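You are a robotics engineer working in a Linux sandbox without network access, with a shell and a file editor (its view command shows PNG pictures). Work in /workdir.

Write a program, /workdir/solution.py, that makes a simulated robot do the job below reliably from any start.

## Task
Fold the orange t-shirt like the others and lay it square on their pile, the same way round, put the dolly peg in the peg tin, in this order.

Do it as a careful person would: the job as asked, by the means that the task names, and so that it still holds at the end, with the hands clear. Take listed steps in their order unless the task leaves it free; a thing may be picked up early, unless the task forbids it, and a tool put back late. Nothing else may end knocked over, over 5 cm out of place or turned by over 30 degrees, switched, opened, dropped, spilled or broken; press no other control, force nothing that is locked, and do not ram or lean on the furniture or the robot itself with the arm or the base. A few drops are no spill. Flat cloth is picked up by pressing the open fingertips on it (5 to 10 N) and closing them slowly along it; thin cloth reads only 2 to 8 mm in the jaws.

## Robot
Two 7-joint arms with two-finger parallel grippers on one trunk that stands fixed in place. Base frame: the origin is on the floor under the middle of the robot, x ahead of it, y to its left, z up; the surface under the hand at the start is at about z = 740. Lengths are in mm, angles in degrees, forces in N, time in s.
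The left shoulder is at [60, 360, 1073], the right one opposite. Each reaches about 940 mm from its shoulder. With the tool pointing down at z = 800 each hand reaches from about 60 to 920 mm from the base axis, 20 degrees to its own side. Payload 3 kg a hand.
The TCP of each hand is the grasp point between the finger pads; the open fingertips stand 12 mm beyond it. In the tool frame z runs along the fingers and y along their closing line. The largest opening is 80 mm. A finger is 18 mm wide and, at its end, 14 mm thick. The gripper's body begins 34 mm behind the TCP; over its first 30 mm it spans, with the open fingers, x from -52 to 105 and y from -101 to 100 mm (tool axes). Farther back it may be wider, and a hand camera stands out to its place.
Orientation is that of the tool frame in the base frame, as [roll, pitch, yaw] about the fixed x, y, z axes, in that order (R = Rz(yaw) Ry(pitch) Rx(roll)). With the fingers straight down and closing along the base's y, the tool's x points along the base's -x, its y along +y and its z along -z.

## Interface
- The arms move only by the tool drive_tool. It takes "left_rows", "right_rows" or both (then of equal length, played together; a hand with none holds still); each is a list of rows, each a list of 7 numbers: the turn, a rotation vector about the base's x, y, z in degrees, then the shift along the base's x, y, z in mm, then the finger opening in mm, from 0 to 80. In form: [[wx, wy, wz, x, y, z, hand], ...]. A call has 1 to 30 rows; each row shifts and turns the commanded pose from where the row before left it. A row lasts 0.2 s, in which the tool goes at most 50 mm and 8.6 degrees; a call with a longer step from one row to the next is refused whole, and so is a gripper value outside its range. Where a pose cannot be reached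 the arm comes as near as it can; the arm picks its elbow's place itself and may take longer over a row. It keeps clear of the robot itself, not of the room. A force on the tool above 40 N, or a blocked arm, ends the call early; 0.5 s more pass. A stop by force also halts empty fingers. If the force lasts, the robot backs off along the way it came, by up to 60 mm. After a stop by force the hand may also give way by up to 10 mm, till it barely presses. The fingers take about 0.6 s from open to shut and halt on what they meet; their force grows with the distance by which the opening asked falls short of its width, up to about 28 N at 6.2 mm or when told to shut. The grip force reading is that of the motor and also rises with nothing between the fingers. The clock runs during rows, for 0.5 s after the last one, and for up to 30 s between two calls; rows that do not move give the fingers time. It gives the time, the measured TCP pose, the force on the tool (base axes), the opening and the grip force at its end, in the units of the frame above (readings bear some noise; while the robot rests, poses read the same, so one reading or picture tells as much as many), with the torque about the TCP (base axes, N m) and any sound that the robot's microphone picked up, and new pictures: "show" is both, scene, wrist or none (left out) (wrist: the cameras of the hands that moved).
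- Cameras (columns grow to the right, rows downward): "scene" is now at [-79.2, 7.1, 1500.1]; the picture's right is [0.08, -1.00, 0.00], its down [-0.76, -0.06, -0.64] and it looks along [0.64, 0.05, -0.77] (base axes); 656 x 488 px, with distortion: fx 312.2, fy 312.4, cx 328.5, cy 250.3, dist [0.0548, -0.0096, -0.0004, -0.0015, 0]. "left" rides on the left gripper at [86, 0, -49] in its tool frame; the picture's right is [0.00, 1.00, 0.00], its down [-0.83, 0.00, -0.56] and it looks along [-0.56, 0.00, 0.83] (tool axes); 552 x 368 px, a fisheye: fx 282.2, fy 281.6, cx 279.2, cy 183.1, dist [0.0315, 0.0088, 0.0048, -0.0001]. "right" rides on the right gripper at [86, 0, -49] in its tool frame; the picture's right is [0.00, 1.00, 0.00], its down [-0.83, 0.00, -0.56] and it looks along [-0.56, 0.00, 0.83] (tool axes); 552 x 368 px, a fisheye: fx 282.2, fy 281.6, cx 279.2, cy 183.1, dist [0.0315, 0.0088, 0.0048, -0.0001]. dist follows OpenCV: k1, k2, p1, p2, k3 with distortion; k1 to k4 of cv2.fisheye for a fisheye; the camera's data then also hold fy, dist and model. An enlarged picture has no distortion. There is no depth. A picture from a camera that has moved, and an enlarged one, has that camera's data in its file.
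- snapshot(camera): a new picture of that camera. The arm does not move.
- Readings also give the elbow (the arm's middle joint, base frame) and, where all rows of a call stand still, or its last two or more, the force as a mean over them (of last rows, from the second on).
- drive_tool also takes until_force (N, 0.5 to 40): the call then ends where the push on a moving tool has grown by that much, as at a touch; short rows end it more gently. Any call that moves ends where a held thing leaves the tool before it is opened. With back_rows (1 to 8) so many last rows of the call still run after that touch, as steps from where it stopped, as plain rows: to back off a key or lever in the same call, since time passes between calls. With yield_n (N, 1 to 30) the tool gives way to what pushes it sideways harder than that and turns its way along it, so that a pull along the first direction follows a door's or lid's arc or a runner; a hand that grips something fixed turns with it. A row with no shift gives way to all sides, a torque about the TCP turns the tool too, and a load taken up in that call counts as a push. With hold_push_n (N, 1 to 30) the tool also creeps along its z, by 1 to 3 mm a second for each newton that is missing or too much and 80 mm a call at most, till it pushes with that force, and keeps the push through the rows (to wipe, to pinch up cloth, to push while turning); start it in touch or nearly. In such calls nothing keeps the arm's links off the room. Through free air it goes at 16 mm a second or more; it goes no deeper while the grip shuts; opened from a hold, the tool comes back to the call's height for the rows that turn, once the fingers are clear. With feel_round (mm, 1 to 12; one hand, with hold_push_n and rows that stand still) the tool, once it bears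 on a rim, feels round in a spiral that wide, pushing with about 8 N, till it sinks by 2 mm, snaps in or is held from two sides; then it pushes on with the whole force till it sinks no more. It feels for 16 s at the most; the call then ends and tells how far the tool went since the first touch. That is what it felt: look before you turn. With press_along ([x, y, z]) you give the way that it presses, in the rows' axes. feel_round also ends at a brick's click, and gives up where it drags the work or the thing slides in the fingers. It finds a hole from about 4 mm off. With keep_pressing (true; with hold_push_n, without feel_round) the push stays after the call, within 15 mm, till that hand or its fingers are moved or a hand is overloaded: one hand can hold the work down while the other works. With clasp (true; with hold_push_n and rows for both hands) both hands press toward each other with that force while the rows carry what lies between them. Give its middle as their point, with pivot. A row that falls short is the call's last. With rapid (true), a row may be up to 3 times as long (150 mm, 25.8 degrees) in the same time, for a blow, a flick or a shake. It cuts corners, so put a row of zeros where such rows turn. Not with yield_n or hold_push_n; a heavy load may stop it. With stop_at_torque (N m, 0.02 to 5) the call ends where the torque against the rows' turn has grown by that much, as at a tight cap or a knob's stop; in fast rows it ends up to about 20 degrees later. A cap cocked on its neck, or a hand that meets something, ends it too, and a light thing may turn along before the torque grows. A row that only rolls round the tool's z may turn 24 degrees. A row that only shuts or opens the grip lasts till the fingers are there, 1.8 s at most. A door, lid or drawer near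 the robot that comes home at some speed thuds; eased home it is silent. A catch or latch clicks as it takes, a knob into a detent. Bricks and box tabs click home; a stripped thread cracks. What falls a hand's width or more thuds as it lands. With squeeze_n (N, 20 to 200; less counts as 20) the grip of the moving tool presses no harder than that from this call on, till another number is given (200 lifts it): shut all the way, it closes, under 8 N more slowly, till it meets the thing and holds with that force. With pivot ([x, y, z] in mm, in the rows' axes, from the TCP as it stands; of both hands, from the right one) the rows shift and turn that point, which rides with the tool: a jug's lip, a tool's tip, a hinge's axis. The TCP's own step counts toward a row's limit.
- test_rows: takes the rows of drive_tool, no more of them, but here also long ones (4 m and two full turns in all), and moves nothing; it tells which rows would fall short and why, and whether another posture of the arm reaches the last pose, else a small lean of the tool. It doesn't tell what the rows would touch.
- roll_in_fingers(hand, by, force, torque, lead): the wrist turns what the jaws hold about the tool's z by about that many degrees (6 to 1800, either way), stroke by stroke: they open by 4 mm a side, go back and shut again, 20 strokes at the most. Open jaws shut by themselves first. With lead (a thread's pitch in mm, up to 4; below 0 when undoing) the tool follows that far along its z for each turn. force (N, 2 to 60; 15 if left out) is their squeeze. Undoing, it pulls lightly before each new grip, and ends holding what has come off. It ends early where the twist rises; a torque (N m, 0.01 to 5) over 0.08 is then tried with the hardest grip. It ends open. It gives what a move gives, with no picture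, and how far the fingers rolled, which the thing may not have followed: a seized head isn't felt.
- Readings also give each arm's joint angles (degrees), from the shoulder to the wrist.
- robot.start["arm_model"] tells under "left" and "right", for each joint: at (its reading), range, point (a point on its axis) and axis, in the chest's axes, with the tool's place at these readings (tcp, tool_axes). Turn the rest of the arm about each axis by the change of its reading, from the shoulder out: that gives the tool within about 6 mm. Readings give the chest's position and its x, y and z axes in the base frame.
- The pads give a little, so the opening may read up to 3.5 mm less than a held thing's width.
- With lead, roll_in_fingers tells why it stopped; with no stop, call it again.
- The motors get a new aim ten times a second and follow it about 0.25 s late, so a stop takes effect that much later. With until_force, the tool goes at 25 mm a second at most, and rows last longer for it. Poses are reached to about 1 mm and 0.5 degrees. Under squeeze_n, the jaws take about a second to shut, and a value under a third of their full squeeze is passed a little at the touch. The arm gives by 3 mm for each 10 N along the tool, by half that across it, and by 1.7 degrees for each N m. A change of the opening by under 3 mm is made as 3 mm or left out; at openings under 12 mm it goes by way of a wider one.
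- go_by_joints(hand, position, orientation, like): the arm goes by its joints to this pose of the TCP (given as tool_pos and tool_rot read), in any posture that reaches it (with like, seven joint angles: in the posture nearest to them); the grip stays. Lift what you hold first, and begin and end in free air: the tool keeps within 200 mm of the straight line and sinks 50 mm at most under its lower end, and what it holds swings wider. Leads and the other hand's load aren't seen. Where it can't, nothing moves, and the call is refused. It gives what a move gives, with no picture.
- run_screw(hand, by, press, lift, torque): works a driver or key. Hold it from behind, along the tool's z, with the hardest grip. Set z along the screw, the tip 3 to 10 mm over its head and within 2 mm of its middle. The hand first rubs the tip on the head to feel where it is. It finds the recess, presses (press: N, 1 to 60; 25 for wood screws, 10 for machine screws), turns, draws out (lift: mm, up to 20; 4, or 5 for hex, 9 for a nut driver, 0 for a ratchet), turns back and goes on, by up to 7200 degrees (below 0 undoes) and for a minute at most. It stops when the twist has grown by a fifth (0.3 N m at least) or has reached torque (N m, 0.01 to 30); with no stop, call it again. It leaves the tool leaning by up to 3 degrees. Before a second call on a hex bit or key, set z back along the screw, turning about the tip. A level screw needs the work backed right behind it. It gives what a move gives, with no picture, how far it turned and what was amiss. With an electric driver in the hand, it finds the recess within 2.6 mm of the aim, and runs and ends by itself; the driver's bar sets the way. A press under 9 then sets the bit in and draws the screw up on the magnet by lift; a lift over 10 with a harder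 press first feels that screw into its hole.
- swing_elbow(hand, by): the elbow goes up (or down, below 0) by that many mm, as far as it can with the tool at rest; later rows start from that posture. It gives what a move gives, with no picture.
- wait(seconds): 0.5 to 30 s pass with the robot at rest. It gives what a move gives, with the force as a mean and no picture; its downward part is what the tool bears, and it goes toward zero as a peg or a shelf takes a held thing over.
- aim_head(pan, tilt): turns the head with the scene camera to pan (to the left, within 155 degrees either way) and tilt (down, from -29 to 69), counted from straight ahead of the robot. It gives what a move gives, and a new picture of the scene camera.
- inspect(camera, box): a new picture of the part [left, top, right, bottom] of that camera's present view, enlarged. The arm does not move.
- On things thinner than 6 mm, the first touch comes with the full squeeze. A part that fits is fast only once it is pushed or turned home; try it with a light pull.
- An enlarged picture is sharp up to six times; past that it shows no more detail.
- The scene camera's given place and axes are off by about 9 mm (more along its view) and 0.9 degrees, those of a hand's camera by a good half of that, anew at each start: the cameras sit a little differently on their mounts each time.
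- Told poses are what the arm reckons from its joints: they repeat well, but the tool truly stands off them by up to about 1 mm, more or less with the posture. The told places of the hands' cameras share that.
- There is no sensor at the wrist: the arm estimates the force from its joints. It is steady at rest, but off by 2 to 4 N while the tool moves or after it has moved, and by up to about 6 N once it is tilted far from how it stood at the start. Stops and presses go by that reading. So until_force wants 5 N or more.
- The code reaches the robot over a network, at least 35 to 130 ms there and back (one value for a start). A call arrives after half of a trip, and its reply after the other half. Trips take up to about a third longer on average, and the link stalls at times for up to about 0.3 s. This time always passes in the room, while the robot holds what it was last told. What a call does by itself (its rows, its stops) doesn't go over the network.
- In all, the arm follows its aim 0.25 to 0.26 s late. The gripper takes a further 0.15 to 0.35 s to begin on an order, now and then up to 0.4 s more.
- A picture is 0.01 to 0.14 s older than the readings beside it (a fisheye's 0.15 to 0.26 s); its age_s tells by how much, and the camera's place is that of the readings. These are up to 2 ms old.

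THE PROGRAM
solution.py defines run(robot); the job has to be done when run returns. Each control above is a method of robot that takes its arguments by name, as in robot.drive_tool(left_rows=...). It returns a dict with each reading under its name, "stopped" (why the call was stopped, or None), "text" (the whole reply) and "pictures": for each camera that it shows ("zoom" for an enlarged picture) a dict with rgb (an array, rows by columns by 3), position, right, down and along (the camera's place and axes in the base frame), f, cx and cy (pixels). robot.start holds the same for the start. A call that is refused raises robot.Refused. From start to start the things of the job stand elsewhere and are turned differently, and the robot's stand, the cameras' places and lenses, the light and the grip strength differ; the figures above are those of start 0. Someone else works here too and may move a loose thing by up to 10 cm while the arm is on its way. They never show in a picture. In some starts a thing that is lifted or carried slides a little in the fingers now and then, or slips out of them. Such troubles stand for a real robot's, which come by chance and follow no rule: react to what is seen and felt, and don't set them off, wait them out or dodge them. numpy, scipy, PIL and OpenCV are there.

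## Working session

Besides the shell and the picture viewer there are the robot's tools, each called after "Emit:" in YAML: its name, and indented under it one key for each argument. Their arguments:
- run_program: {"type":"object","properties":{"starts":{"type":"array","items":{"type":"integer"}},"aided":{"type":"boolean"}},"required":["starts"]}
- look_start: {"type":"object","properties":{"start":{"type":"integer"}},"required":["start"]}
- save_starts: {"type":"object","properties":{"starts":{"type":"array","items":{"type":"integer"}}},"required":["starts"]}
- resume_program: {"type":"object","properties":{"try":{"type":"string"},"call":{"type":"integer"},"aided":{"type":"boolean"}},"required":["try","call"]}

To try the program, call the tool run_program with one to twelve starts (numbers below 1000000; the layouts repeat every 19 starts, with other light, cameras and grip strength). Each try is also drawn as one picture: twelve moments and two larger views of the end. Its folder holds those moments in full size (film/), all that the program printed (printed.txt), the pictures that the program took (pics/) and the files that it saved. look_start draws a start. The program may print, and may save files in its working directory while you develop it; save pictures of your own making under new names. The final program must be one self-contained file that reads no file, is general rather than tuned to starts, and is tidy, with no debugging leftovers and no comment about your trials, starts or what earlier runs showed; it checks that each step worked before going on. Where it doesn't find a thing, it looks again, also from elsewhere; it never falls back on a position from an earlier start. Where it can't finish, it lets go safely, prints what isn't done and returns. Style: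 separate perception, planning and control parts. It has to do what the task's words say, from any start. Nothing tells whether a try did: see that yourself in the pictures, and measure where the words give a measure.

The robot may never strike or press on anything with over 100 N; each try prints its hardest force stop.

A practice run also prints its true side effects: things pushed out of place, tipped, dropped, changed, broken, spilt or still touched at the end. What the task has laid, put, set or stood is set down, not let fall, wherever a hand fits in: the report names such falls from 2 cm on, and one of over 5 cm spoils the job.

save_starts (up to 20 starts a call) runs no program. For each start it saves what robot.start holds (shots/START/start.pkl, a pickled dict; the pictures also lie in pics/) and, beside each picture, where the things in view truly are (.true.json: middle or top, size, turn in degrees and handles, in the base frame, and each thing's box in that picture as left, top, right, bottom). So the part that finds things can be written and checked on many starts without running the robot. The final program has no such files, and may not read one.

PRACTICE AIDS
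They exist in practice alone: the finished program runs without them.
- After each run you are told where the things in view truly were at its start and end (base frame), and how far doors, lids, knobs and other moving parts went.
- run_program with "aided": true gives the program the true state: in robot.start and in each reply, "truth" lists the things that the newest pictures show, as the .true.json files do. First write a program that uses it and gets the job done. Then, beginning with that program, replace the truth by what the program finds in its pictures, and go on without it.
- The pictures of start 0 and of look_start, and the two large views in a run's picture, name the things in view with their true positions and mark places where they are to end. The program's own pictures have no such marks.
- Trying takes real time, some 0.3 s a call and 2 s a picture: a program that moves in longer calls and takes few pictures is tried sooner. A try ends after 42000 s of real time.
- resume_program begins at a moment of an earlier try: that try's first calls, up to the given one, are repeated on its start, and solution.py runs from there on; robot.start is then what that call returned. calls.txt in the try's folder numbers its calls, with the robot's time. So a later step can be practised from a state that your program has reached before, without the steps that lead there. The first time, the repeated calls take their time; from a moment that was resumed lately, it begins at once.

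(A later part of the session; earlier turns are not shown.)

```bash
cd /workdir && cat src/b1_view.py src/b2_things.py; cat dev/mk.sh dev/t10.py dev/t12.py; cat dev/hook.py
```

```text
# ======================================================================================
# Perception
# ======================================================================================

class Grid:
    """A raster on the table: columns run along x and rows along y."""

    def __init__(self, low, high, cell):
        self.low, self.cell = np.array(low, float), cell
        self.points = np.stack(np.meshgrid(*(np.arange(a, b, cell) for a, b in zip(low, high))), -1)

    def place(self, cells):
        return self.low + np.asarray(cells, float) * self.cell

    def cells(self, points):
        return (np.asarray(points) - self.low) / self.cell

    def read(self, image, points):
        cells = self.cells(points)
        return ndimage.map_coordinates(image, [cells[..., 1], cells[..., 0]], order=1, mode='nearest')

    def fill(self, *polygons):
        image = np.zeros(self.points.shape[:2], np.uint8)
        for polygon in polygons:
            if len(polygon) > 2:
                cv2.fillPoly(image, [np.round(self.cells(polygon) * 16).astype(np.int32)], 1, shift=4)
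        return image > 0

    def outline(self, mask):
        contours, _ = cv2.findContours(mask.astype(np.uint8), cv2.RETR_EXTERNAL, cv2.CHAIN_APPROX_NONE)
        return self.place(max(contours, key=len)[:, 0])


class View:
    """A picture of a hand's camera; mount is that camera's shift and turn off its told place."""

    def __init__(self, picture, pose, mount):
        tool = tool_axes(pose)
        told = np.column_stack([picture['right'], picture['down'], picture['along']])
        self.rgb = np.ascontiguousarray(picture['rgb'])
        self.origin = np.array(picture['position']) + tool @ mount[:3]
        self.axes = Rotation.from_rotvec(tool @ mount[3:], degrees=True).as_matrix() @ told
        self.centre = np.array([picture['cx'], picture['cy']])
        self.focal = np.array([picture['f'], picture.get('fy', picture['f'])])
        self.fisheye = picture['dist'] if picture.get('model') == 'fisheye' else None

    def from_above(self, grid, z):
        """The picture laid on the level z, and where it shows that level clear of the open fingers."""
        points = np.dstack([grid.points, np.full(grid.points.shape[:2], z)])
        local = (points - self.origin) @ self.axes
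        across = length(local[..., :2]) + 1e-9
        angle = np.minimum(np.arctan2(across, local[..., 2]), 1.5)
        radius = np.tan(angle) if self.fisheye is None else angle * np.polyval([*self.fisheye[::-1], 1], angle ** 2)
        pixels = (self.centre + self.focal * local[..., :2] * (radius / across)[..., None]).astype(np.float32)
        inside = np.all((pixels > 1) & (pixels < np.array(self.rgb.shape[1::-1]) - 2), -1)
        fingers = (local[..., 1] > 0.31 * local[..., 2]) & (np.abs(local[..., 0]) > 0.28 * local[..., 2])
        return cv2.remap(self.rgb, pixels, None, cv2.INTER_LINEAR), inside & ~fingers

    def bearings(self, points, z):
        rays = np.column_stack([points, np.full(len(points), z)]) - self.origin
        return rays / length(rays)[:, None] @ self.axes


def common_features(views):
    """For each two views, the bearings of the small features that both of them show."""
    grid, z, patch = Grid((200, -1000), (1100, 1000), 2.0), TABLE + 10, (15, 15)
    details, usable = [], []
    for view in views:
        rgb, seen = view.from_above(grid, z)
        grey = np.log(rgb.mean(-1) + 6)
        fine = cv2.GaussianBlur(grey, (0, 0), 1) - cv2.GaussianBlur(grey, (0, 0), 5)
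        details.append(np.clip(128 + 300 * fine, 0, 255).astype(np.uint8))
        usable.append(ndimage.minimum_filter(seen, 25))
    for i, j in itertools.combinations(range(len(views)), 2):
        mask = (usable[i] & usable[j]).astype(np.uint8)
        first = cv2.goodFeaturesToTrack(details[i], 400, 0.02, 6, mask=mask, blockSize=7)
        if first is None:
            continue
        second = cv2.calcOpticalFlowPyrLK(details[i], details[j], first, None, winSize=patch, maxLevel=2)[0]
        alike = [cv2.matchTemplate(cv2.getRectSubPix(details[i], patch, a), cv2.getRectSubPix(details[j], patch, b),
                                   cv2.TM_CCOEFF_NORMED)[0, 0] > 0.85 for a, b in zip(first[:, 0], second[:, 0])]
        yield (i, j, views[i].bearings(grid.place(first[alike, 0]), z),
               views[j].bearings(grid.place(second[alike, 0]), z))


def find_mount(shots):
    """How a hand's camera sits, from pictures at several poses: the rays to one feature must meet."""
    mount, usual = np.zeros(6), np.array([3.0, 3.0, 3.0, 0.3, 0.3, 0.3])
    pairs = list(common_features([View(picture, pose, mount) for picture, pose in shots]))

    def misses(trial):
        views = [View(picture, pose, trial) for picture, pose in shots]
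        pixels = [np.zeros(0)]
        for i, j, first, second in pairs:
            base = views[j].origin - views[i].origin
            a, b = first @ views[i].axes.T, second @ views[j].axes.T
            spread = np.hypot(length(np.cross(a, base)), length(np.cross(b, base)))
            pixels.append(views[i].focal[0] * (np.cross(a, b) @ base) / (spread + 1e-6))
        return np.concatenate(pixels)

    for limit in (10.0, 2.0, 1.0):
        good = np.abs(misses(mount)) < limit
        mount = optimize.least_squares(lambda m: np.r_[misses(m)[good] / 0.5, m / usual], mount,
                                       loss='soft_l1', x_scale=usual).x
    return mount


def tint(rgb):
    """Two colour values that do not depend on brightness: warmth and greenness."""
    level = np.log(cv2.GaussianBlur(rgb.astype(np.float32), (0, 0), 0.8) + 6)
    return np.stack([level[..., 0] - level[..., 2], level[..., 1] - (level[..., 0] + level[..., 2]) / 2], -1)


def find_table_tint(views):
    """The table's colour as this camera shows it; all other colours are judged against it."""
    grid = Grid((350, -500), (800, 500), 5.0)
    pictures = [view.from_above(grid, TABLE) for view in views]
    tints = np.concatenate([tint(rgb)[seen] for rgb, seen in pictures])
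    usual = np.median(tints, 0)
    return np.median(tints[length(tints - usual) < 0.12], 0)


def blobs(mask, grid, least):
    """The connected parts of a mask that cover at least that many square mm, largest first."""
    _, labels, sizes, _ = cv2.connectedComponentsWithStats(mask.astype(np.uint8))
    areas = sizes[1:, cv2.CC_STAT_AREA] * grid.cell ** 2
    return [labels == index + 1 for index in np.argsort(-areas) if areas[index] >= least]


def find_blob(mask, grid, areas, name):
    """The outline of the largest part of a mask whose area lies in a range."""
    parts = [part for part in blobs(mask, grid, areas[0]) if part.sum() * grid.cell ** 2 < areas[1]]
    if not parts:
        raise Setback(f'{name} is not in sight')
    return grid.outline(parts[0])


def depth_inside(mask, grid):
    return np.minimum(cv2.distanceTransform(mask.astype(np.uint8), cv2.DIST_L2, 5), 1e4) * grid.cell


def without_specks(mask, grid, size):
    cells = int(size / grid.cell) | 1
    return cv2.morphologyEx(mask.astype(np.uint8), cv2.MORPH_OPEN, np.ones((cells, cells), np.uint8)) > 0


def bare_table(rgb, tints, seen, grid):
    """Where the colour is the table's usual one, and where it drifts off that only slowly, as with the light."""
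    def near(colour):
        return seen & np.all(np.abs(tints - colour) < (0.16, 0.06), -1)

    light = rgb.max(-1).astype(np.float32)
    usual = bare = near(0.0) & (light < OVEREXPOSED)
    window = (int(110 / grid.cell),) * 2
    for _ in range(4):
        wide = without_specks(bare, grid, 40).astype(np.float32)
        share = cv2.blur(wide, window)
        brightest = np.maximum(1.15 * cv2.blur(light * wide, window) / (share + 0.01), OVEREXPOSED)
        drifted = cv2.blur(tints * wide[..., None], window) / (share + 0.08)[..., None]
        bare = usual | near(drifted) & (light < brightest)
    return usual, bare


class Sight:
    """A view laid on a level of the table and sorted by colour."""

    def __init__(self, view, table_tint, grid, z):
        self.view, self.table_tint, self.grid = view, table_tint, grid
        self.rgb, self.seen = view.from_above(grid, z)
        tints = tint(self.rgb) - table_tint
        warm, green = np.moveaxis(tints, -1, 0)
        self.greenness = green
        self.usual, self.bare = bare_table(self.rgb, tints, self.seen, grid)
        self.orange = without_specks(self.seen & (warm > 0.8) & (np.abs(green + 0.04) < 0.17), grid, 3)
        self.yellow = without_specks(self.seen & (warm > 0.7) & (green > 0.14), grid, 3)
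        self.wood = without_specks(self.seen & (np.abs(warm - 0.62) < 0.28) & (np.abs(green - 0.04) < 0.09), grid, 3)
        self.green = without_specks(self.seen & (warm < 0.45) & (green > 0.19), grid, 3)

    def on_level(self, z):
        return Sight(self.view, self.table_tint, self.grid, z)


class TableMap:
    """Where the table is and what stands on it."""

    GRID = Grid((150, -1050), (1150, 900), 3.0)

    def __init__(self, sights):
        grid = self.GRID
        self.sights, self.seen = sights, sum(sight.seen.astype(int) for sight in sights)
        usual = blobs(without_specks(self.agreed('usual', 0.3), grid, 12), grid, 1e5)
        if not usual:
            raise Setback('the table is not in sight')
        rows = np.flatnonzero(usual[0].any(1))
        near = grid.points[rows, usual[0][rows].argmax(1)]
        slope, offset = stats.siegelslopes(near[:, 0], near[:, 1])
        outline = grid.outline(usual[0] & (grid.points @ (1, -slope) >= offset))
        self.top = grid.fill(cv2.convexHull(outline.astype(np.float32))[:, 0])
        self.from_edge = depth_inside(self.top, grid) - depth_inside(~self.top, grid)
        self.far_edge = np.where(self.top, grid.points[..., 0], 0).max(1)
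        self.boxes = self._find_boxes()
        bare = blobs(without_specks(self.top & self.agreed('bare', 0.3), grid, 12), grid, 0)[0]
        self._set_things(self.top & ~bare, self.agreed('yellow') | self.agreed('wood'))

    def agreed(self, colour, share=0.5):
        return sum(getattr(sight, colour).astype(int) for sight in self.sights) > share * self.seen

    def _find_boxes(self):
        """The oblongs that the large things cover; the basket's walls are told from the table only in some views."""
        grid = self.GRID
        votes = sum((sight.seen & ~sight.bare & ~sight.on_level(TABLE + 48).bare).astype(int) for sight in self.sights)
        solid = without_specks(ndimage.binary_fill_holes(self.top & (votes > 0.25 * self.seen)), grid, 70)
        return grid.fill(*(cv2.boxPoints(cv2.minAreaRect(grid.outline(part).astype(np.float32)))
                           for part in blobs(solid, grid, 25e3)))

    def _find(self, colour, areas, name):
        return find_blob(self.agreed(colour) & (self.from_edge > -9), self.GRID, areas, name).mean(0)

    def find_shirt(self):
        return self._find('orange', (6e3, 3e5), 'the orange shirt')

    def find_pile(self):
        return self._find('green', (15e3, 9e4), 'the pile of shirts')

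    def find_tin(self):
        return self._find('yellow', (6e3, 4e4), 'the peg tin')

    def find_peg(self):
        ground = self.agreed('bare') | self.agreed('yellow')
        return find_peg([self.agreed('wood', share) & self.top for share in (0.3, 0.5)], ground, self.GRID).origin

    def _set_things(self, things, low):
        grid = self.GRID
        parts = blobs(without_specks(things & (self.from_edge > 9), grid, 8), grid, 500)
        self.things, self.low = things & np.any(parts, 0), low
        tall = without_specks(self.things & (depth_inside(~without_specks(low, grid, 8), grid) > 15), grid, 8)
        tall = ~without_specks(~(tall | self.boxes), grid, 70)
        self.from_things, self.from_tall = (depth_inside(~mask, grid) - depth_inside(mask, grid)
                                            for mask in (self.things | tall, tall))

    def update(self, sight):
        """Take in what has moved; what the shirt hides stays as it was last seen."""
        sight = Sight(sight.view, sight.table_tint, self.GRID, TABLE)
        known = ndimage.minimum_filter(sight.seen, 5)
        known &= depth_inside(without_specks(~sight.orange, self.GRID, 110), self.GRID) > 25
        self._set_things(np.where(known, ~sight.bare, self.things),
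                         np.where(known, sight.yellow | sight.wood, self.low))

    def leave_out(self, *polygons):
        self._set_things(self.things & ~self.GRID.fill(*polygons), self.low)

    def clearance(self, points, tall=False):
        """How far points are from all things, or from those that are taller than the tin."""
        return self.GRID.read(self.from_tall if tall else self.from_things, points)

    def inset(self, points):
        return self.GRID.read(self.from_edge, points)

    def overreach(self, points):
        """How far points reach beyond the table's far edge, behind which tall things may stand."""
        rows = self.far_edge > np.median(self.far_edge) - 100
        return (points[:, 0] - np.interp(points[:, 1], self.GRID.points[rows, 0, 1], self.far_edge[rows])).max()

    def room(self, points):
        return np.minimum(self.clearance(points), self.inset(points))


cd /workdir; cat src/*.py dev/hook.py $1 > solution.py; python -m py_compile solution.py; date
PATIENCE = 1900.0
def run(robot):
    _run(Spy(robot))
def run(robot):
    b = resumed(robot); s = Spreading(b)
    b.table.find_pile = lambda: b.table.find_shirt()
    with b.trying():
        s.fetch(b.table.find_shirt()); s.look()
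# ---- dev hooks
import pickle, time, traceback
LOG = open('log.txt', 'w'); T0 = time.time(); PICS = []
np.set_printoptions(precision=1, suppress=True, linewidth=200)
def log(*a):
    print(*a, file=LOG, flush=True)
def R(x):
    return np.round(np.asarray(x, float)).astype(int).tolist()
_drive = Arms.drive
def drive(self, steps, **o):
    try:
        _drive(self, steps, **o)
    finally:
        r = self.reading
        who = [f.name for f in traceback.extract_stack()[-7:-1] if f.name not in ('follow', 'run', '<module>', 'wrapped')][-3:]
        log('t=%.0f/%.0f' % (r['t'], time.time() - T0), '.'.join(who), *['%s%s f%s w%.1f g%.0f' % (h[0], R(self.pose(h)), R(r[h + '_contact_force']), r[h + '_opening'], r[h + '_gripper_force']) for h in steps], (r['stopped'] or '')[:110])
Arms.drive = drive
_follow = Arms.follow
def follow(self, ways, **o):
    _follow(self, ways, **o)
    for h, w in ways.items():
        e = self.pose(h) - w[-1]
        if np.abs(e).max() > 8 and 'until_force' not in o: log('  SHORT', h, R(e), R(self.reading[h + '_joint angles']), 'gap %.0f' % arm_gap({h: self.pose(h) for h in HANDS}), [l[:200] for l in self.reading['text'].split(chr(10)) if 'short' in l or 'row' in l][:1])
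Arms.follow = follow
class Spy:
    def __init__(self, robot): self._r = robot; self.truth = None; self.n = 0
    def __getattr__(self, k):
        f = getattr(self._r, k)
        if k in ('start', 'Refused'): return f
        def wrapped(**kw):
            try: r = f(**kw); self.n += 1
            except self._r.Refused as e: log('  REFUSED', k, str(e)[:250]); raise
            if k == 'inspect': self.truth = r.get('truth')
            return r
        return wrapped
def flush():
    if PICS:
        s, im = PICS[-1]
        cv2.imwrite('o%02d.jpg' % len(PICS), im.transpose(1, 0, 2)[::-1, ::-1, ::-1])
def draw(points, colour, closed=True):
    s, im = PICS[-1]
    if len(points): cv2.polylines(im, [np.round(s.grid.cells(points)).astype(np.int32)], closed, colour, 2)
    flush()
_look = Eyes.glance
def look(self, hand, point, radius, z, **k):
    s = _look(self, hand, point, radius, z, **k)
    if PICS: PICS[-1] = None
    PICS.append((s, s.rgb.copy())); flush()
    t = [t for t in self.arms.robot.truth or [] if 'orange' in t['name']]
    pickle.dump(dict(view=vars(s.view), tint=s.table_tint, point=point, radius=radius, z=z, truth=self.arms.robot.truth), open('o%02d.pkl' % len(PICS), 'wb'))
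    log('LOOK', len(PICS), 'call', self.arms.robot.n, *([R(t[0]['own_corners']), R(t[0]['neck']), t[0]['lies_open'], t[0]['top_z']] if t else []))
    if t:
        for p, c in zip(t[0]['own_corners'] + [t[0]['neck']], ((0, 0, 255), (0, 255, 255), (255, 0, 255), (255, 255, 255), (0, 0, 0))):
            draw(np.array(p[:2]) + 5 * unit(np.arange(0, 360, 45)).T, c)
    return s
Eyes.glance = look
_fit = LieFinder.fit
def fit(self, cloth, creased):
    lie, m = _fit(self, cloth, creased)
    log('  FIT', creased, np.array(lie), '%.2f %.2f misfit %.3f' % (lie.scale_x, lie.scale_y, m), 'area', cloth.area, 'print', cloth.print_shows)
    if creased or m < .15:
        for l in lie.layers(SHIRT): draw(l, (255, 255, 0) if creased else (255, 255, 255))
    return lie, m
LieFinder.fit = fit
_pinch = Arms.pinch
def pinch(self, pinches, **k):
    for p in pinches.values():
        d = p.slide / length(p.slide) * p.width / 2
        draw([p.pose[:2] - d, p.pose[:2] + d], (0, 255, 0))
    _pinch(self, pinches, **k)
Arms.pinch = pinch
_survey = Eyes.survey
def survey(self):
    t = _survey(self)
    log('MOUNTS', {h: np.round(m, 3).tolist() for h, m in self.mounts.items()}, {h: np.round(m.astype(float), 3).tolist() for h, m in self.table_tints.items()})
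    pickle.dump([(vars(s.view), s.table_tint) for s in t.sights], open('survey.pkl', 'wb'))
    return t
Eyes.survey = survey
_lane = plan_lane
def plan_lane(table):
    l = _lane(table); log('  LANE', R(l.origin), l.angle)
    im = np.dstack([table.top * 120, table.things * 255, table.GRID.fill(l.to_table(SHIRT * (-1, 1) + (435, 0))) * 255]).astype(np.uint8)
    cv2.imwrite('map.png', im.transpose(1, 0, 2)[::-1, ::-1])
    return l
def print(*a, file=None, **k):
    import builtins
    builtins.print(*a, file=file, **k)
    if file is None: log('PRINT', *a)
def resumed(robot):
    """A bench rebuilt from the saved calibration whose hand positions match best."""
    import base64, zlib
    b = Bench.__new__(Bench); b.arms = arms = Arms(Spy(robot)); b.eyes = Eyes(arms)
    arms.jaws = {h: 0.0 if arms.opening(h) < 15 else arms.opening(h) if arms.opening(h) < 75 else OPEN for h in HANDS}
    b.table = t = b.eyes.survey()
    t._set_things(t.things & (depth_inside(~ndimage.binary_fill_holes(t.agreed('orange', 0.3)), t.GRID) > 20), t.low)
    b.lane = plan_lane(t)
    return b
_slab = Slab.__init__
def slab(self, outline, about=None):
    _slab(self, outline, about)
    log('  SLAB', R(self.frame.origin), '%.1f' % self.frame.angle, R(self.size), '%.3f' % self.fullness)
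    if PICS: draw(self.frame.to_table(self.size / 2 * np.array([(1, 1), (1, -1), (-1, -1), (-1, 1)])), (255, 255, 255))
Slab.__init__ = slab
_flap = plan_flap
def plan_flap(cloth, frame, side, half, flat):
    f = _flap(cloth, frame, side, half, flat)
    draw(frame.to_table([(0, half * side), (430, half * side)]), (0, 255, 255))
    if f: draw(f.target + 3 * unit(np.arange(0, 360, 45)).T, (0, 255, 0))
    log('  SIDES', R(frame.origin), '%.1f' % frame.angle, [R([reach_out(cloth, frame, s, d) for s in (40, 120, 200, 300, 380)]) for d in (1, -1)], f and (R(frame.from_table(f.edge.point)), R(frame.from_table(f.target))))
    return f
V = {}
_swing = Arms.swing
def swing(self, hand, pose):
    _swing(self, hand, pose)
    j = np.array(self.reading[hand + '_joint angles']); e = self.pose(hand) - pose
    if np.abs(j - posture(hand, pose)[0]).max() > SWING_LOG or np.abs(e).max() > 4: log('  SWING', hand, 't=%.0f' % self.reading['t'], R(pose), R(e), R(j), R(j - posture(hand, pose)[0]))
Arms.swing = swing
SWING_LOG = 35
_collar = find_collar
def find_collar(outline, rough):
    f, m = _collar(outline, rough); log('  COLLAR', R(f.origin), R(f.angle), '%.1f' % m)
    draw(f.to_table(COLLAR), (0, 255, 255), False)
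    return f, m

_faults = faults_of_fold
def faults_of_fold(cloth, slab, pile, slack):
    f = _faults(cloth, slab, pile, slack); log('  JUDGE', slack, f)
    return [] if V.get('lax') and slab.fullness > 0.75 else f
_shirt = Stacking.look_at_shirt
def look_at_shirt(self, frame, floor):
    cloth, slab = _shirt(self, frame, floor); c = find_neckline(cloth, slab); pile = self.pile
    log('  FOLD', R(slab.size), 'full %.3f bulge %.0f neckline %s creased %.3f' % (slab.fullness, slab.bulge(), R(slab.frame.from_table(c)), creased_share(cloth, slab)),
        'off', R(pile.frame.from_table(slab.frame.origin)), '%.1f' % wrap(slab.frame.angle - pile.frame.angle), 'edge %.0f' % edge_offset(slab, pile),
        *['neck %s' % R(slab.frame.from_table(t['neck'][:2])) for t in self.arms.robot.truth or [] if 'orange' in t['name']])
    return cloth, slab
Stacking.look_at_shirt = look_at_shirt
_squaring = plan_squaring
def plan_squaring(shirt, before, pile):
    p = _squaring(shirt, before, pile)
    for a, b in [p]: draw([a, a + b], (0, 255, 0)); log('  FOLD push', R(pile.from_table(a)), R(turned(b, -pile.angle)))
    return p
def marked(cls, name, before, after):
    g = getattr(cls, name)
    def f(*a, **k):
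        if before: log(before)
        r = g(*a, **k)
        if after: log(after)
        return r
    setattr(cls, name, f)
marked(Folding, 'fold_sides', None, 'STRIP'); marked(Stacking, 'run', None, 'STACKED'); marked(PegPutting, 'run', 'PEG', 'PEGDONE')
_run = run
```

```bash
cd /workdir && ls; ls tries | tail -15; for d in tries/041_*; do echo $d; grep -E "FOLD|STACKED" $d/log.txt | tail -6 | cut -c1-150; done
```

```text
__pycache__
dev
pics
runs
shots
solution.py
src
start0
tries/041_*ls: cannot access 'tries': No such file or directory
grep: tries/041_*/log.txt: No such file or directory
```

```bash
cd /workdir && ls runs | tail -15; for d in runs/041_*; do echo $d; grep -E "FOLD|STACKED" $d/log.txt | tail -7 | cut -c1-150; done
```

```text
039_start276
039_start281
040_start269
041_start285
041_start286
041_start287
041_start288
041_start289
041_start290
041_start292
041_start293
041_start294
041_start297
041_start301
041_start302
runs/041_start285
  FOLD [235, 195] full 0.887 bulge 6 neckline [58, 8] creased 0.000 off [222, 349] 3.6 edge 365 neck [114, 10]
  FOLD [235, 188] full 0.893 bulge 3 neckline [56, 2] creased 0.000 off [4, 280] -0.3 edge 285 neck [112, 12]
  FOLD [228, 198] full 0.858 bulge 7 neckline [53, 8] creased 0.000 off [0, 0] 2.8 edge 16 neck [106, 14]
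  FOLD push [-64, -71] [-23, 9]
  FOLD [226, 195] full 0.875 bulge 6 neckline [52, 4] creased 0.001 off [-6, -1] -0.7 edge 12 neck [106, 13]
  FOLD push [-89, 53] [9, 6]
STACKED
runs/041_start286
  FOLD [223, 206] full 0.847 bulge 10 neckline [62, -8] creased 0.004 off [-1, -7] -0.0 edge 21 neck [103, -10]
  FOLD push [-63, -81] [-12, 12]
  FOLD [222, 211] full 0.837 bulge 17 neckline [56, -16] creased 0.009 off [-3, -11] 0.7 edge 29 neck [98, -16]
  FOLD push [-85, 48] [1, 9]
  FOLD [251, 190] full 0.823 bulge 20 neckline [62, -8] creased 0.000 off [226, 417] 27.8 edge 480 neck [117, -15]
  FOLD [227, 202] full 0.844 bulge 9 neckline [57, 2] creased 0.021 off [245, 408] 14.9 edge 446 neck [104, 0]
  FOLD [218, 214] full 0.843 bulge 14 neckline [60, 4] creased 0.064 off [238, 404] 8.6 edge 437 neck [105, 10]
runs/041_start287
  FOLD [222, 183] full 0.925 bulge 3 neckline [56, -8] creased 0.023 off [173, 423] 8.3 edge 440 neck [104, -5]
  FOLD [222, 184] full 0.911 bulge 4 neckline [54, -6] creased 0.019 off [5, 283] 0.1 edge 286 neck [102, -7]
  FOLD [223, 189] full 0.882 bulge 7 neckline [57, -4] creased 0.000 off [-1, -4] 4.0 edge 17 neck [99, -7]
  FOLD push [-69, -76] [-13, 14]
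  FOLD [228, 185] full 0.893 bulge 3 neckline [59, -6] creased 0.001 off [-5, -3] 2.7 edge 15 neck [101, -9]
  FOLD push [-89, 50] [8, 9]
STACKED
runs/041_start288
  FOLD [230, 195] full 0.879 bulge 8 neckline [60, -2] creased 0.000 off [202, 468] 15.6 edge 503 neck [107, 1]
  FOLD [231, 195] full 0.866 bulge 8 neckline [61, 2] creased 0.000 off [1, 278] -1.0 edge 288 neck [105, 4]
  FOLD [231, 200] full 0.872 bulge 7 neckline [58, -4] creased 0.000 off [1, -3] -0.6 edge 15 neck [102, 2]
  FOLD push [-72, -72] [-4, 3]
STACKED
runs/041_start289
  FOLD [223, 187] full 0.913 bulge 4 neckline [57, 0] creased 0.000 off [208, 415] 22.5 edge 460 neck [109, 1]
  FOLD [225, 185] full 0.908 bulge 4 neckline [55, 0] creased 0.000 off [2, 279] -0.6 edge 283 neck [108, 1]
  FOLD [221, 193] full 0.862 bulge 8 neckline [56, 0] creased 0.000 off [-3, -5] -1.1 edge 15 neck [105, 2]
  FOLD push [-69, -65] [-8, 6]
STACKED
runs/041_start290
  FOLD [220, 200] full 0.882 bulge 6 neckline [57, 10] creased 0.000 off [217, 431] 15.9 edge 468 neck [100, 10]
  FOLD [215, 202] full 0.889 bulge 8 neckline [56, 4] creased 0.006 off [1, 279] -1.7 edge 293 neck [104, 13]
  FOLD [210, 193] full 0.906 bulge 3 neckline [58, -4] creased 0.000 off [218, 461] 13.6 edge 490 neck [79, 2]
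  FOLD [212, 190] full 0.915 bulge 2 neckline [57, -4] creased 0.000 off [3, 282] 1.1 edge 290 neck [79, 0]
  FOLD [218, 197] full 0.899 bulge 4 neckline [52, -6] creased 0.000 off [4, 0] -0.4 edge 11 neck [106, -2]
  FOLD push [-62, -63] [-9, -3]
STACKED
runs/041_start292
  FOLD [228, 194] full 0.882 bulge 5 neckline [59, -14] creased 0.000 off [220, 417] 9.3 edge 441 neck [111, -11]
  FOLD [227, 194] full 0.884 bulge 5 neckline [62, -14] creased 0.000 off [2, 279] 0.2 edge 287 neck [111, -11]
  FOLD [223, 201] full 0.873 bulge 7 neckline [60, -18] creased 0.004 off [2, -1] 0.8 edge 13 neck [104, -16]
  FOLD push [-70, -70] [-14, 4]
  FOLD [224, 202] full 0.885 bulge 4 neckline [59, -20] creased 0.005 off [0, -2] -1.1 edge 15 neck [105, -15]
  FOLD push [-81, 55] [3, 2]
STACKED
runs/041_start293
  FOLD [228, 189] full 0.886 bulge 5 neckline [55, 14] creased 0.002 off [207, 408] 21.1 edge 449 neck [108, 20]
  FOLD [228, 190] full 0.879 bulge 4 neckline [57, 14] creased 0.000 off [4, 280] -0.5 edge 287 neck [108, 19]
  FOLD [227, 192] full 0.856 bulge 9 neckline [55, 2] creased 0.000 off [3, 1] -3.4 edge 15 neck [104, 10]
  FOLD push [-73, -58] [-11, -9]
  FOLD [229, 189] full 0.878 bulge 5 neckline [55, 0] creased 0.000 off [0, 2] -3.8 edge 15 neck [106, 8]
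  FOLD push [-79, -57] [-5, -10]
STACKED
runs/041_start294
  FOLD [220, 183] full 0.878 bulge 4 neckline [55, 0] creased 0.030 off [200, 364] 0.7 edge 368 neck [97, -6]
  FOLD [230, 183] full 0.845 bulge 4 neckline [54, -2] creased 0.006 off [7, 279] 0.3 edge 282 neck [92, -6]
  FOLD [223, 188] full 0.823 bulge 10 neckline [52, -8] creased 0.064 off [4, 0] -3.4 edge 13 neck [93, -9]
  FOLD push [-64, -59] [-22, -3]
  FOLD [216, 185] full 0.891 bulge 4 neckline [51, -24] creased 0.058 off [-6, 1] -1.6 edge 8 neck [93, -24]
  FOLD push [-79, -58] [-6, -4]
STACKED
runs/041_start297
  FOLD [235, 195] full 0.868 bulge 9 neckline [59, 4] creased 0.000 off [218, 372] -4.3 edge 388 neck [115, 4]
  FOLD [238, 193] full 0.863 bulge 9 neckline [58, 4] creased 0.000 off [4, 280] 0.1 edge 287 neck [113, 5]
  FOLD [227, 194] full 0.861 bulge 11 neckline [55, -6] creased 0.000 off [3, -4] 2.9 edge 18 neck [106, -3]
  FOLD push [-66, -78] [-19, 10]
  FOLD [228, 190] full 0.895 bulge 6 neckline [57, -10] creased 0.000 off [-8, 0] -2.5 edge 18 neck [109, -9]
  FOLD push [-91, -61] [6, -6]
STACKED
runs/041_start301
  FOLD [228, 192] full 0.895 bulge 3 neckline [57, 0] creased 0.000 off [231, 452] 22.0 edge 495 neck [108, 0]
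  FOLD [228, 191] full 0.894 bulge 2 neckline [57, 2] creased 0.000 off [1, 277] 0.5 edge 285 neck [106, 2]
  FOLD [221, 196] full 0.855 bulge 11 neckline [56, -14] creased 0.001 off [-2, 3] 0.5 edge 14 neck [101, -11]
  FOLD push [-64, -64] [-21, 1]
  FOLD [217, 195] full 0.899 bulge 4 neckline [51, -18] creased 0.000 off [-8, 2] -1.9 edge 14 neck [99, -15]
  FOLD push [-81, -59] [-4, -4]
STACKED
runs/041_start302
  FOLD [235, 190] full 0.864 bulge 9 neckline [63, -28] creased 0.014 off [227, 369] 13.3 edge 400 neck [106, -30]
  FOLD [240, 256] full 0.725 bulge 30 neckline [71, 2] creased 0.039 off [233, 383] -16.7 edge 451 neck [118, 16]
  FOLD [247, 206] full 0.786 bulge 16 neckline [58, -26] creased 0.020 off [218, 354] 12.3 edge 393 neck [109, -17]
```

```bash
cd /workdir && cat dev/ends.py; cat dev/hp.py; cat dev/half2.py; cat dev/grow.py; python dev/ends.py 041
```

```text
exec(open('/workdir/dev/mock.py').read())
ims=[]
for d in sorted(sum((glob.glob(f'/workdir/runs/{r}_*') for r in sys.argv[1:]),[])):
    d=os.path.basename(d); L=looks_of(d)
    for n,ls in L.items():
        if 'STACKED\n' in ls:
            s=sight_of(d,n); im=s.rgb.transpose(1,0,2)[::-1,::-1,::-1][80:400,80:400].copy()
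            cv2.putText(im,d[-3:],(5,18),0,.6,(255,255,255),2); ims.append(im)
while len(ims)%5: ims.append(ims[0]*0)
cv2.imwrite('/workdir/pics/a.png',np.vstack([np.hstack(ims[i:i+5]) for i in range(0,len(ims),5)]))
import re,glob,sys,numpy as np
for r in sys.argv[1:]:
    rows=[]
    for f in sorted(glob.glob(f'/workdir/runs/{r}_*/log.txt')):
        on=False
        for l in open(f):
            if l.startswith('STRIP'): on=True
            if l.startswith('PRINT'): on=False
            if on and 'pinch.pinch ' in l:
                m=re.findall(r'([lr])\[(.*?)\] f\[(.*?)\] w(\S+)',l)
                if float(m[0][3])<30:
                    on=False
                    if 'stopped' in l: continue
                    for h,p,ff,w in m:
                        p=list(map(float,p.split(','))); a=np.radians(p[3]); rows.append((h=='l',p[2],abs(p[4]*np.cos(a)+p[5]*np.sin(a)),float(w)))
    X=np.array(rows); print(r,len(X),'miss',(X[:,3]<.6).sum(),'left',(X[X[:,0]==1,3]<.6).sum())
    for lo,hi in ((0,4),(4,10),(10,14),(14,40)):
        m=(X[:,2]>=lo)&(X[:,2]<hi)
        if m.any(): print('  lean',lo,hi,m.sum(),'miss',(X[m,3]<.6).sum(),'thin',((X[m,3]>.6)&(X[m,3]<2.2)).sum(),'thick',(X[m,3]>5).sum(),'z %.1f'%X[m,1].mean())
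exec(open('/workdir/dev/mock.py').read())
np.set_printoptions(precision=2,suppress=True,linewidth=200)
def T(d,n):
    t=[t for t in pickle.load(open(f'{d}/o{n:02d}.pkl','rb'))['truth'] if 'orange' in t['name']][0]; return np.array(t['own_corners']+[t['neck']])
def H(l): return np.array([list(map(int,x)) for x in re.findall(r'[lr]\[(-?\d+), (-?\d+), (-?\d+)',l)],float)
rows=[];EST=[];names=[]
for d in sorted(sum((glob.glob(f'/workdir/runs/{r}_*') for r in sys.argv[1:]),[])):
    L=open(d+'/log.txt').read().split('\n')
    for i,l in enumerate(L):
        if l.startswith('LOOK'): n=int(l.split()[1])
        if l=='STRIP':
            m=re.search(r'\[(-?\d+), (-?\d+)\] (\S+) \[(\d+), (\d+)\] (\S+)',L[i-1]); F=Frame(np.array([float(m[1]),float(m[2])]),float(m[3]))
            seg=L[i:i+40]; seg=seg[:next(k for k,x in enumerate(seg+['PRINT']) if x.startswith('PRINT') or x.startswith('  FOLD'))+1]
            if not seg[-1].startswith('  FOLD'): continue
            pp={}
            for x in seg:
                if 'pinch.pinch ' in x:
                    for h,a,b,w in re.findall(r'([lr])\[(-?\d+), (-?\d+).*? w(\S+)',x): pp[h]=(*F.from_table((float(a),float(b))),float(w))
            c=[x for x in seg if 'halve.carry' in x][-1]; rel=F.from_table(H(c)[:,:2]); w2=list(map(float,re.findall(r' w(\S+)',c)))
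            A=T(d,n);a,b=F.from_table(A[:,:2]),F.from_table(T(d,n+1)[:,:2])
            f=re.search(r'\[(\d+), (\d+)\] full (\S+) bulge (\d+).* neck \[(-?\d+), (-?\d+)',seg[-1])
            if not f: continue
            s=[x for x in L[:i] if x.startswith('  SIDES')][-3:]; cy=[F.from_table(list(map(float,re.search(r'\[(-?\d+), (-?\d+)',x).groups())))[1] for x in s]; EST.append([*cy,a[4,1]])
            mid=(pp['l'][1]+pp['r'][1])/2
            rows.append([float(m[5]),a[4,1],a[4,1]-mid,pp['l'][2]-pp['r'][2],w2[0]-w2[1],pp['l'][0]-pp['r'][0],a[2:4,1].mean(),rel[:,1].mean(),b[4,1]-rel[:,1].mean(),(b-a)[:2,1].mean(),*map(float,f.groups())]); names.append('%s:%s:%d'%(d[14:17],d[23:],n))
X=np.array(rows); P(len(X)); cols='width neck_in_strip neck_off_mid dw dw_end dx cuffs rel_y neck_off_rel hem_shift L W full bulge neckx necky'.split()
for k,c in enumerate(cols): P('%-14s mean %6.1f sd %5.1f  corr necky %5.2f  corr neck_off_rel %5.2f'%(c,X[:,k].mean(),X[:,k].std(),stats.spearmanr(X[:,k],X[:,-1])[0],stats.spearmanr(X[:,k],X[:,8])[0]))
E=np.array(EST); P('est err',(E[:,:3]-E[:,3:]).mean(0),(E[:,:3]-E[:,3:]).std(0))
mid=X[:,1]-X[:,2]
for t in (8,15):
  for A in ([E[:,2]-mid],[E[:,1]-mid],[E[:,2]-mid,X[:,5]],[E[:,2]-mid,X[:,5],X[:,3]],[X[:,2]]):
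    A=np.column_stack([np.ones(len(X)),*A]); c=np.linalg.lstsq(A,X[:,t],rcond=None)[0]; P(cols[t],c,(X[:,t]-A@c).std())
for t in (10,11,12):
  A=np.column_stack([np.ones(len(X)),X[:,0]-175,abs(X[:,2])]); c=np.linalg.lstsq(A,X[:,t],rcond=None)[0]; P(cols[t],c,(X[:,t]-A@c).std())
import re,glob,sys,numpy as np
for f in sorted(sum((glob.glob(f'/workdir/runs/{r}_*/log.txt') for r in sys.argv[1:]),[])):
    last=None;seq=None
    for l in list(open(f))+['PRINT']:
        if l.startswith('LOOK'): n=int(l.split()[1])
        m=re.match(r'  FOLD \[(\d+), (\d+)\] full 0(\S+)\d bulge (\d+) neckline \[.*?, (-?\d+)\] creased \S+ off (\[.*?\]) (\S+) edge (\d+)',l)
        if m:
            last='%s %s %s b%s n%s'%m.groups()[:5]
            if seq is not None: seq.append(last+' %s %s e%s'%m.groups()[5:])
        if 'FOLD push' in l and seq: seq.append(l[11:].strip().replace(' ',''))
        if 'draw_up.carry' in l and seq is None: seq=[f.split('/')[3].replace('_start',':')+':%d'%n,last]
        if seq and (l.startswith('PRINT') or l.startswith('STACKED')): print(' | '.join(seq),l.strip()[-20:]); seq=None
```

View /workdir/pics/a.png

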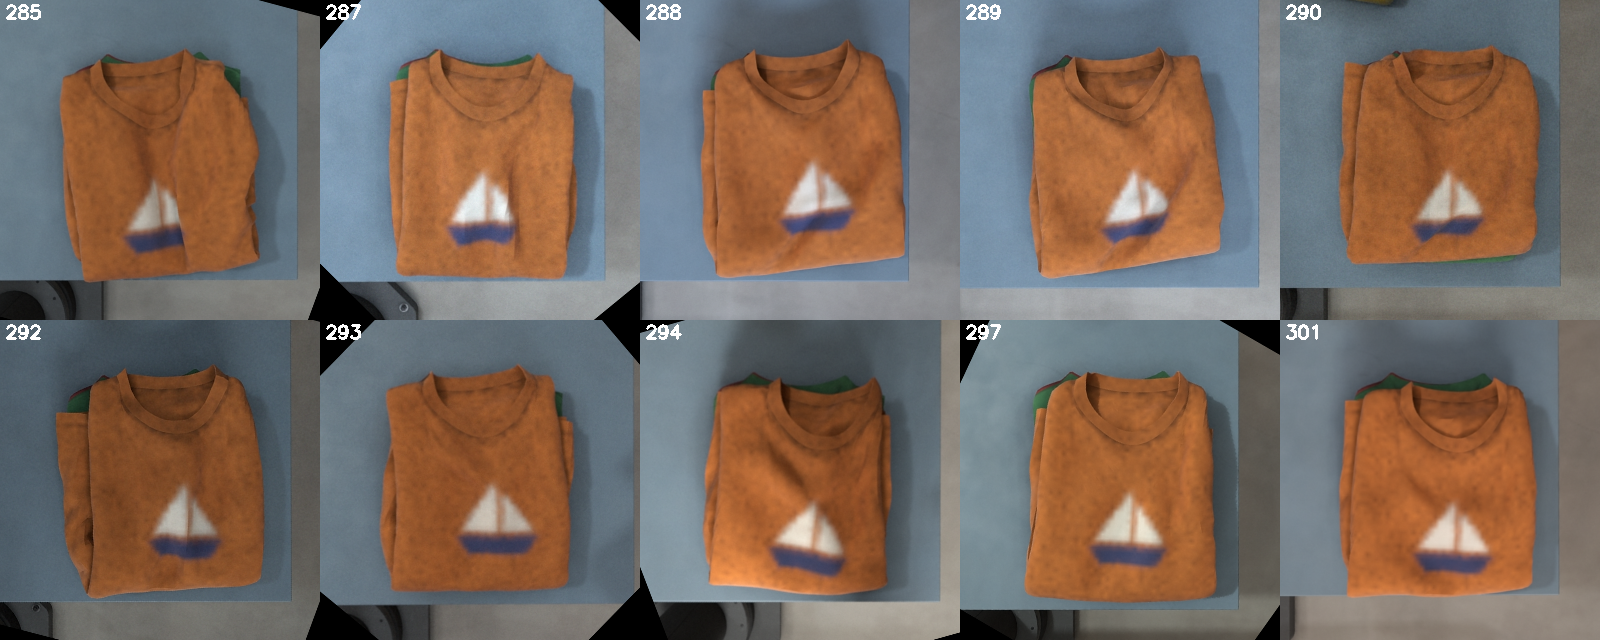

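```bash
cd /workdir && python dev/grow.py 041 038 037 | cut -c1-260; cat runs/041_start294/printed.txt | tail -30; ls runs/041_start294 | head -20
```

```text
037:247:86 | 222 184 .87 b7 n16 | 222 189 .88 b7 n6 [1, -5] 0.9 e11 | [-69,-71][-7,9] STACKED
037:248:13 | 237 180 .89 b5 n-12 | 230 190 .86 b7 n-4 [4, -9] -0.9 e17 | [-79,-74][-10,16] | 232 187 .88 b6 n-6 [0, -9] -2.4 e18 | [-80,47][3,10] STACKED
037:255:26 | 234 180 .85 b9 n-4 | 225 183 .87 b14 n-8 [-1, -2] 0.3 e6 | [-63,-65][-12,5] STACKED
037:256:39 | 215 179 .90 b4 n8 | 232 193 .83 b12 n6 [0, 9] 2.3 e22 | [-60,-62][-13,2] STACKED
037:259:39 | 221 175 .89 b4 n-10 | 217 186 .89 b4 n6 [-1, 3] -0.4 e8 | [-75,-52][-6,2] STACKED
037:261:13 | 229 196 .88 b6 n-8 | 227 204 .86 b8 n-6 [-3, -5] -0.2 e18 | [-75,-74][-7,7] STACKED
037:263:45 | 231 185 .84 b7 n-8 | 219 186 .87 b9 n-16 [1, 2] 3.0 e12 | [-74,-67][-12,3] STACKED
037:264:13 | 219 174 .90 b4 n-4 | 214 180 .89 b6 n-14 [1, 4] 2.4 e8 | [-62,-59][-14,3] STACKED
038:266:58 | 224 186 .87 b5 n-12 | 220 199 .84 b11 n-14 [-1, 2] 1.5 e15 | [-70,-70][-9,6] STACKED
038:268:45 | 229 176 .85 b8 n-12 | 215 189 .86 b6 n-26 [4, 2] 5.2 e17 | [-66,-55][-20,5] | 223 189 .84 b8 n-38 [-2, 1] 4.9 e16 | [-75,-53][-10,4] is not in the middle
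038:268:62 | 208 176 .91 b4 n-4 | 214 186 .86 b7 n-16 [2, 0] 8.9 e20 | [-80,45][12,11] | 211 186 .86 b6 n-16 [3, 2] 4.4 e14 | [-66,-60][-3,4] STACKED
038:269:13 | 236 195 .84 b7 n-4 | 228 200 .86 b6 n-2 [5, -1] -2.4 e16 | [-73,-62][-16,2] | 229 209 .83 b12 n-4 [0, -3] -4.8 e27 | [-87,-57][-2,-3] y: its size is wrong
038:270:44 | 223 197 .89 b4 n-8 | 219 203 .85 b10 n26 [-5, 0] 0.0 e14 | [-59,-73][-20,4] | 219 197 .90 b5 n-18 [-8, 1] -1.0 e13 | [-87,65][10,5] STACKED
038:272:25 | 228 186 .87 b6 n6 | 224 192 .87 b5 n0 [-5, -1] 6.9 e21 | [-97,43][13,14] | 219 194 .88 b4 n2 [-3, 4] 3.6 e18 | [-71,-62][-8,1] STACKED
038:273:29 | 210 168 .86 b9 n-12 | 206 182 .81 b17 n-6 [-2, 6] 7.8 e21 | [-57,-55][-18,9] | 207 180 .84 b15 n4 [-13, 7] -4.5 e25 | [-83,45][11,0] e square on the pile
038:273:50 | 228 183 .85 b8 n10 | 233 179 .85 b8 n14 [-1, 2] 3.7 e15 | [-61,-61][-10,8] | 230 181 .86 b6 n12 [-3, 2] 3.9 e15 | [-93,44][8,6] STACKED
038:276:13 | 225 179 .86 b6 n10 | 217 193 .86 b8 n0 [4, 1] 0.8 e10 | [-70,-58][-13,5] | 220 195 .86 b6 n-4 [-2, 0] -1.0 e10 | [-74,55][4,-1] STACKED
038:277:34 | 225 171 .87 b10 n-2 | 220 180 .87 b9 n-2 [3, 6] -0.2 e8 | [-71,-49][-10,-4] STACKED
038:281:25 | 235 192 .88 b6 n-4 | 228 196 .88 b7 n-2 [1, -6] 5.9 e26 | [-75,-77][-12,16] | 233 196 .86 b9 n0 [-4, -5] 2.6 e19 | [-80,53][9,13] | 233 200 .86 b9 n2 [-5, 0] 1.4 e16 | [-73,61][3,5] STACKED
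038:284:23 | 225 196 .91 b3 n0 | 224 210 .88 b8 n0 [1, -4] 4.8 e28 | [-73,-75][-9,6] y: its size is wrong
038:284:68 | 221 173 .90 b3 n-4 | 223 192 .84 b9 n-20 [2, 8] 0.1 e15 | [-66,-56][-14,0] | 226 197 .84 b10 n-24 [-4, 6] -0.4 e16 | [-84,51][6,-2] STACKED
041:285:13 | 235 188 .89 b3 n2 | 228 198 .85 b7 n8 [0, 0] 2.8 e16 | [-64,-71][-23,9] | 226 195 .87 b6 n4 [-6, -1] -0.7 e12 | [-89,53][9,6] STACKED
041:286:13 | 231 195 .89 b7 n-14 | 215 222 .85 b16 n-20 [4, 7] 1.9 e32 | [-58,-75][-28,10] | 222 218 .86 b13 n-20 [-7, 9] -6.1 e39 | [-78,68][13,-1] | 223 219 .84 b17 n-24 [-7, 8] -1.8 e31 | [-75,68][11,-1] something sticks out
041:286:39 | 226 195 .88 b6 n-4 | 223 206 .84 b10 n-8 [-1, -7] -0.0 e21 | [-63,-81][-12,12] | 222 211 .83 b17 n-16 [-3, -11] 0.7 e29 | [-85,48][1,9] something sticks out
041:287:13 | 226 184 .85 b6 n-6 | 213 192 .87 b4 n-24 [-1, 3] 1.8 e13 | [-68,-63][-16,8] | 220 192 .87 b5 n-26 [-9, 3] 0.1 e11 | [-78,60][10,-3] is not in the middle
041:287:49 | 222 184 .91 b4 n-6 | 223 189 .88 b7 n-4 [-1, -4] 4.0 e17 | [-69,-76][-13,14] | 228 185 .89 b3 n-6 [-5, -3] 2.7 e15 | [-89,50][8,9] STACKED
041:288:13 | 231 195 .86 b8 n2 | 231 200 .87 b7 n-4 [1, -3] -0.6 e15 | [-72,-72][-4,3] STACKED
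041:289:13 | 225 185 .90 b4 n0 | 221 193 .86 b8 n0 [-3, -5] -1.1 e15 | [-69,-65][-8,6] STACKED
041:290:39 | 212 190 .91 b2 n-4 | 218 197 .89 b4 n-6 [4, 0] -0.4 e11 | [-62,-63][-9,-3] STACKED
041:292:13 | 227 194 .88 b5 n-14 | 223 201 .87 b7 n-18 [2, -1] 0.8 e13 | [-70,-70][-14,4] | 224 202 .88 b4 n-20 [0, -2] -1.1 e15 | [-81,55][3,2] STACKED
041:293:13 | 228 190 .87 b4 n14 | 227 192 .85 b9 n2 [3, 1] -3.4 e15 | [-73,-58][-11,-9] | 229 189 .87 b5 n0 [0, 2] -3.8 e15 | [-79,-57][-5,-10] STACKED
041:294:13 | 230 183 .84 b4 n-2 | 223 188 .82 b10 n-8 [4, 0] -3.4 e13 | [-64,-59][-22,-3] | 216 185 .89 b4 n-24 [-6, 1] -1.6 e8 | [-79,-58][-6,-4] STACKED
041:297:13 | 238 193 .86 b9 n4 | 227 194 .86 b11 n-6 [3, -4] 2.9 e18 | [-66,-78][-19,10] | 228 190 .89 b6 n-10 [-8, 0] -2.5 e18 | [-91,-61][6,-6] STACKED
041:301:14 | 228 191 .89 b2 n2 | 221 196 .85 b11 n-14 [-2, 3] 0.5 e14 | [-64,-64][-21,1] | 217 195 .89 b4 n-18 [-8, 2] -1.9 e14 | [-81,-59][-4,-4] STACKED
calls.txt
film
film.png
log.txt
map.png
o01.jpg
o01.pkl
o02.jpg
o02.pkl
o03.jpg
o03.pkl
o04.jpg
o04.pkl
o05.jpg
o05.pkl
o06.jpg
o06.pkl
o07.jpg
o07.pkl
o08.jpg
```

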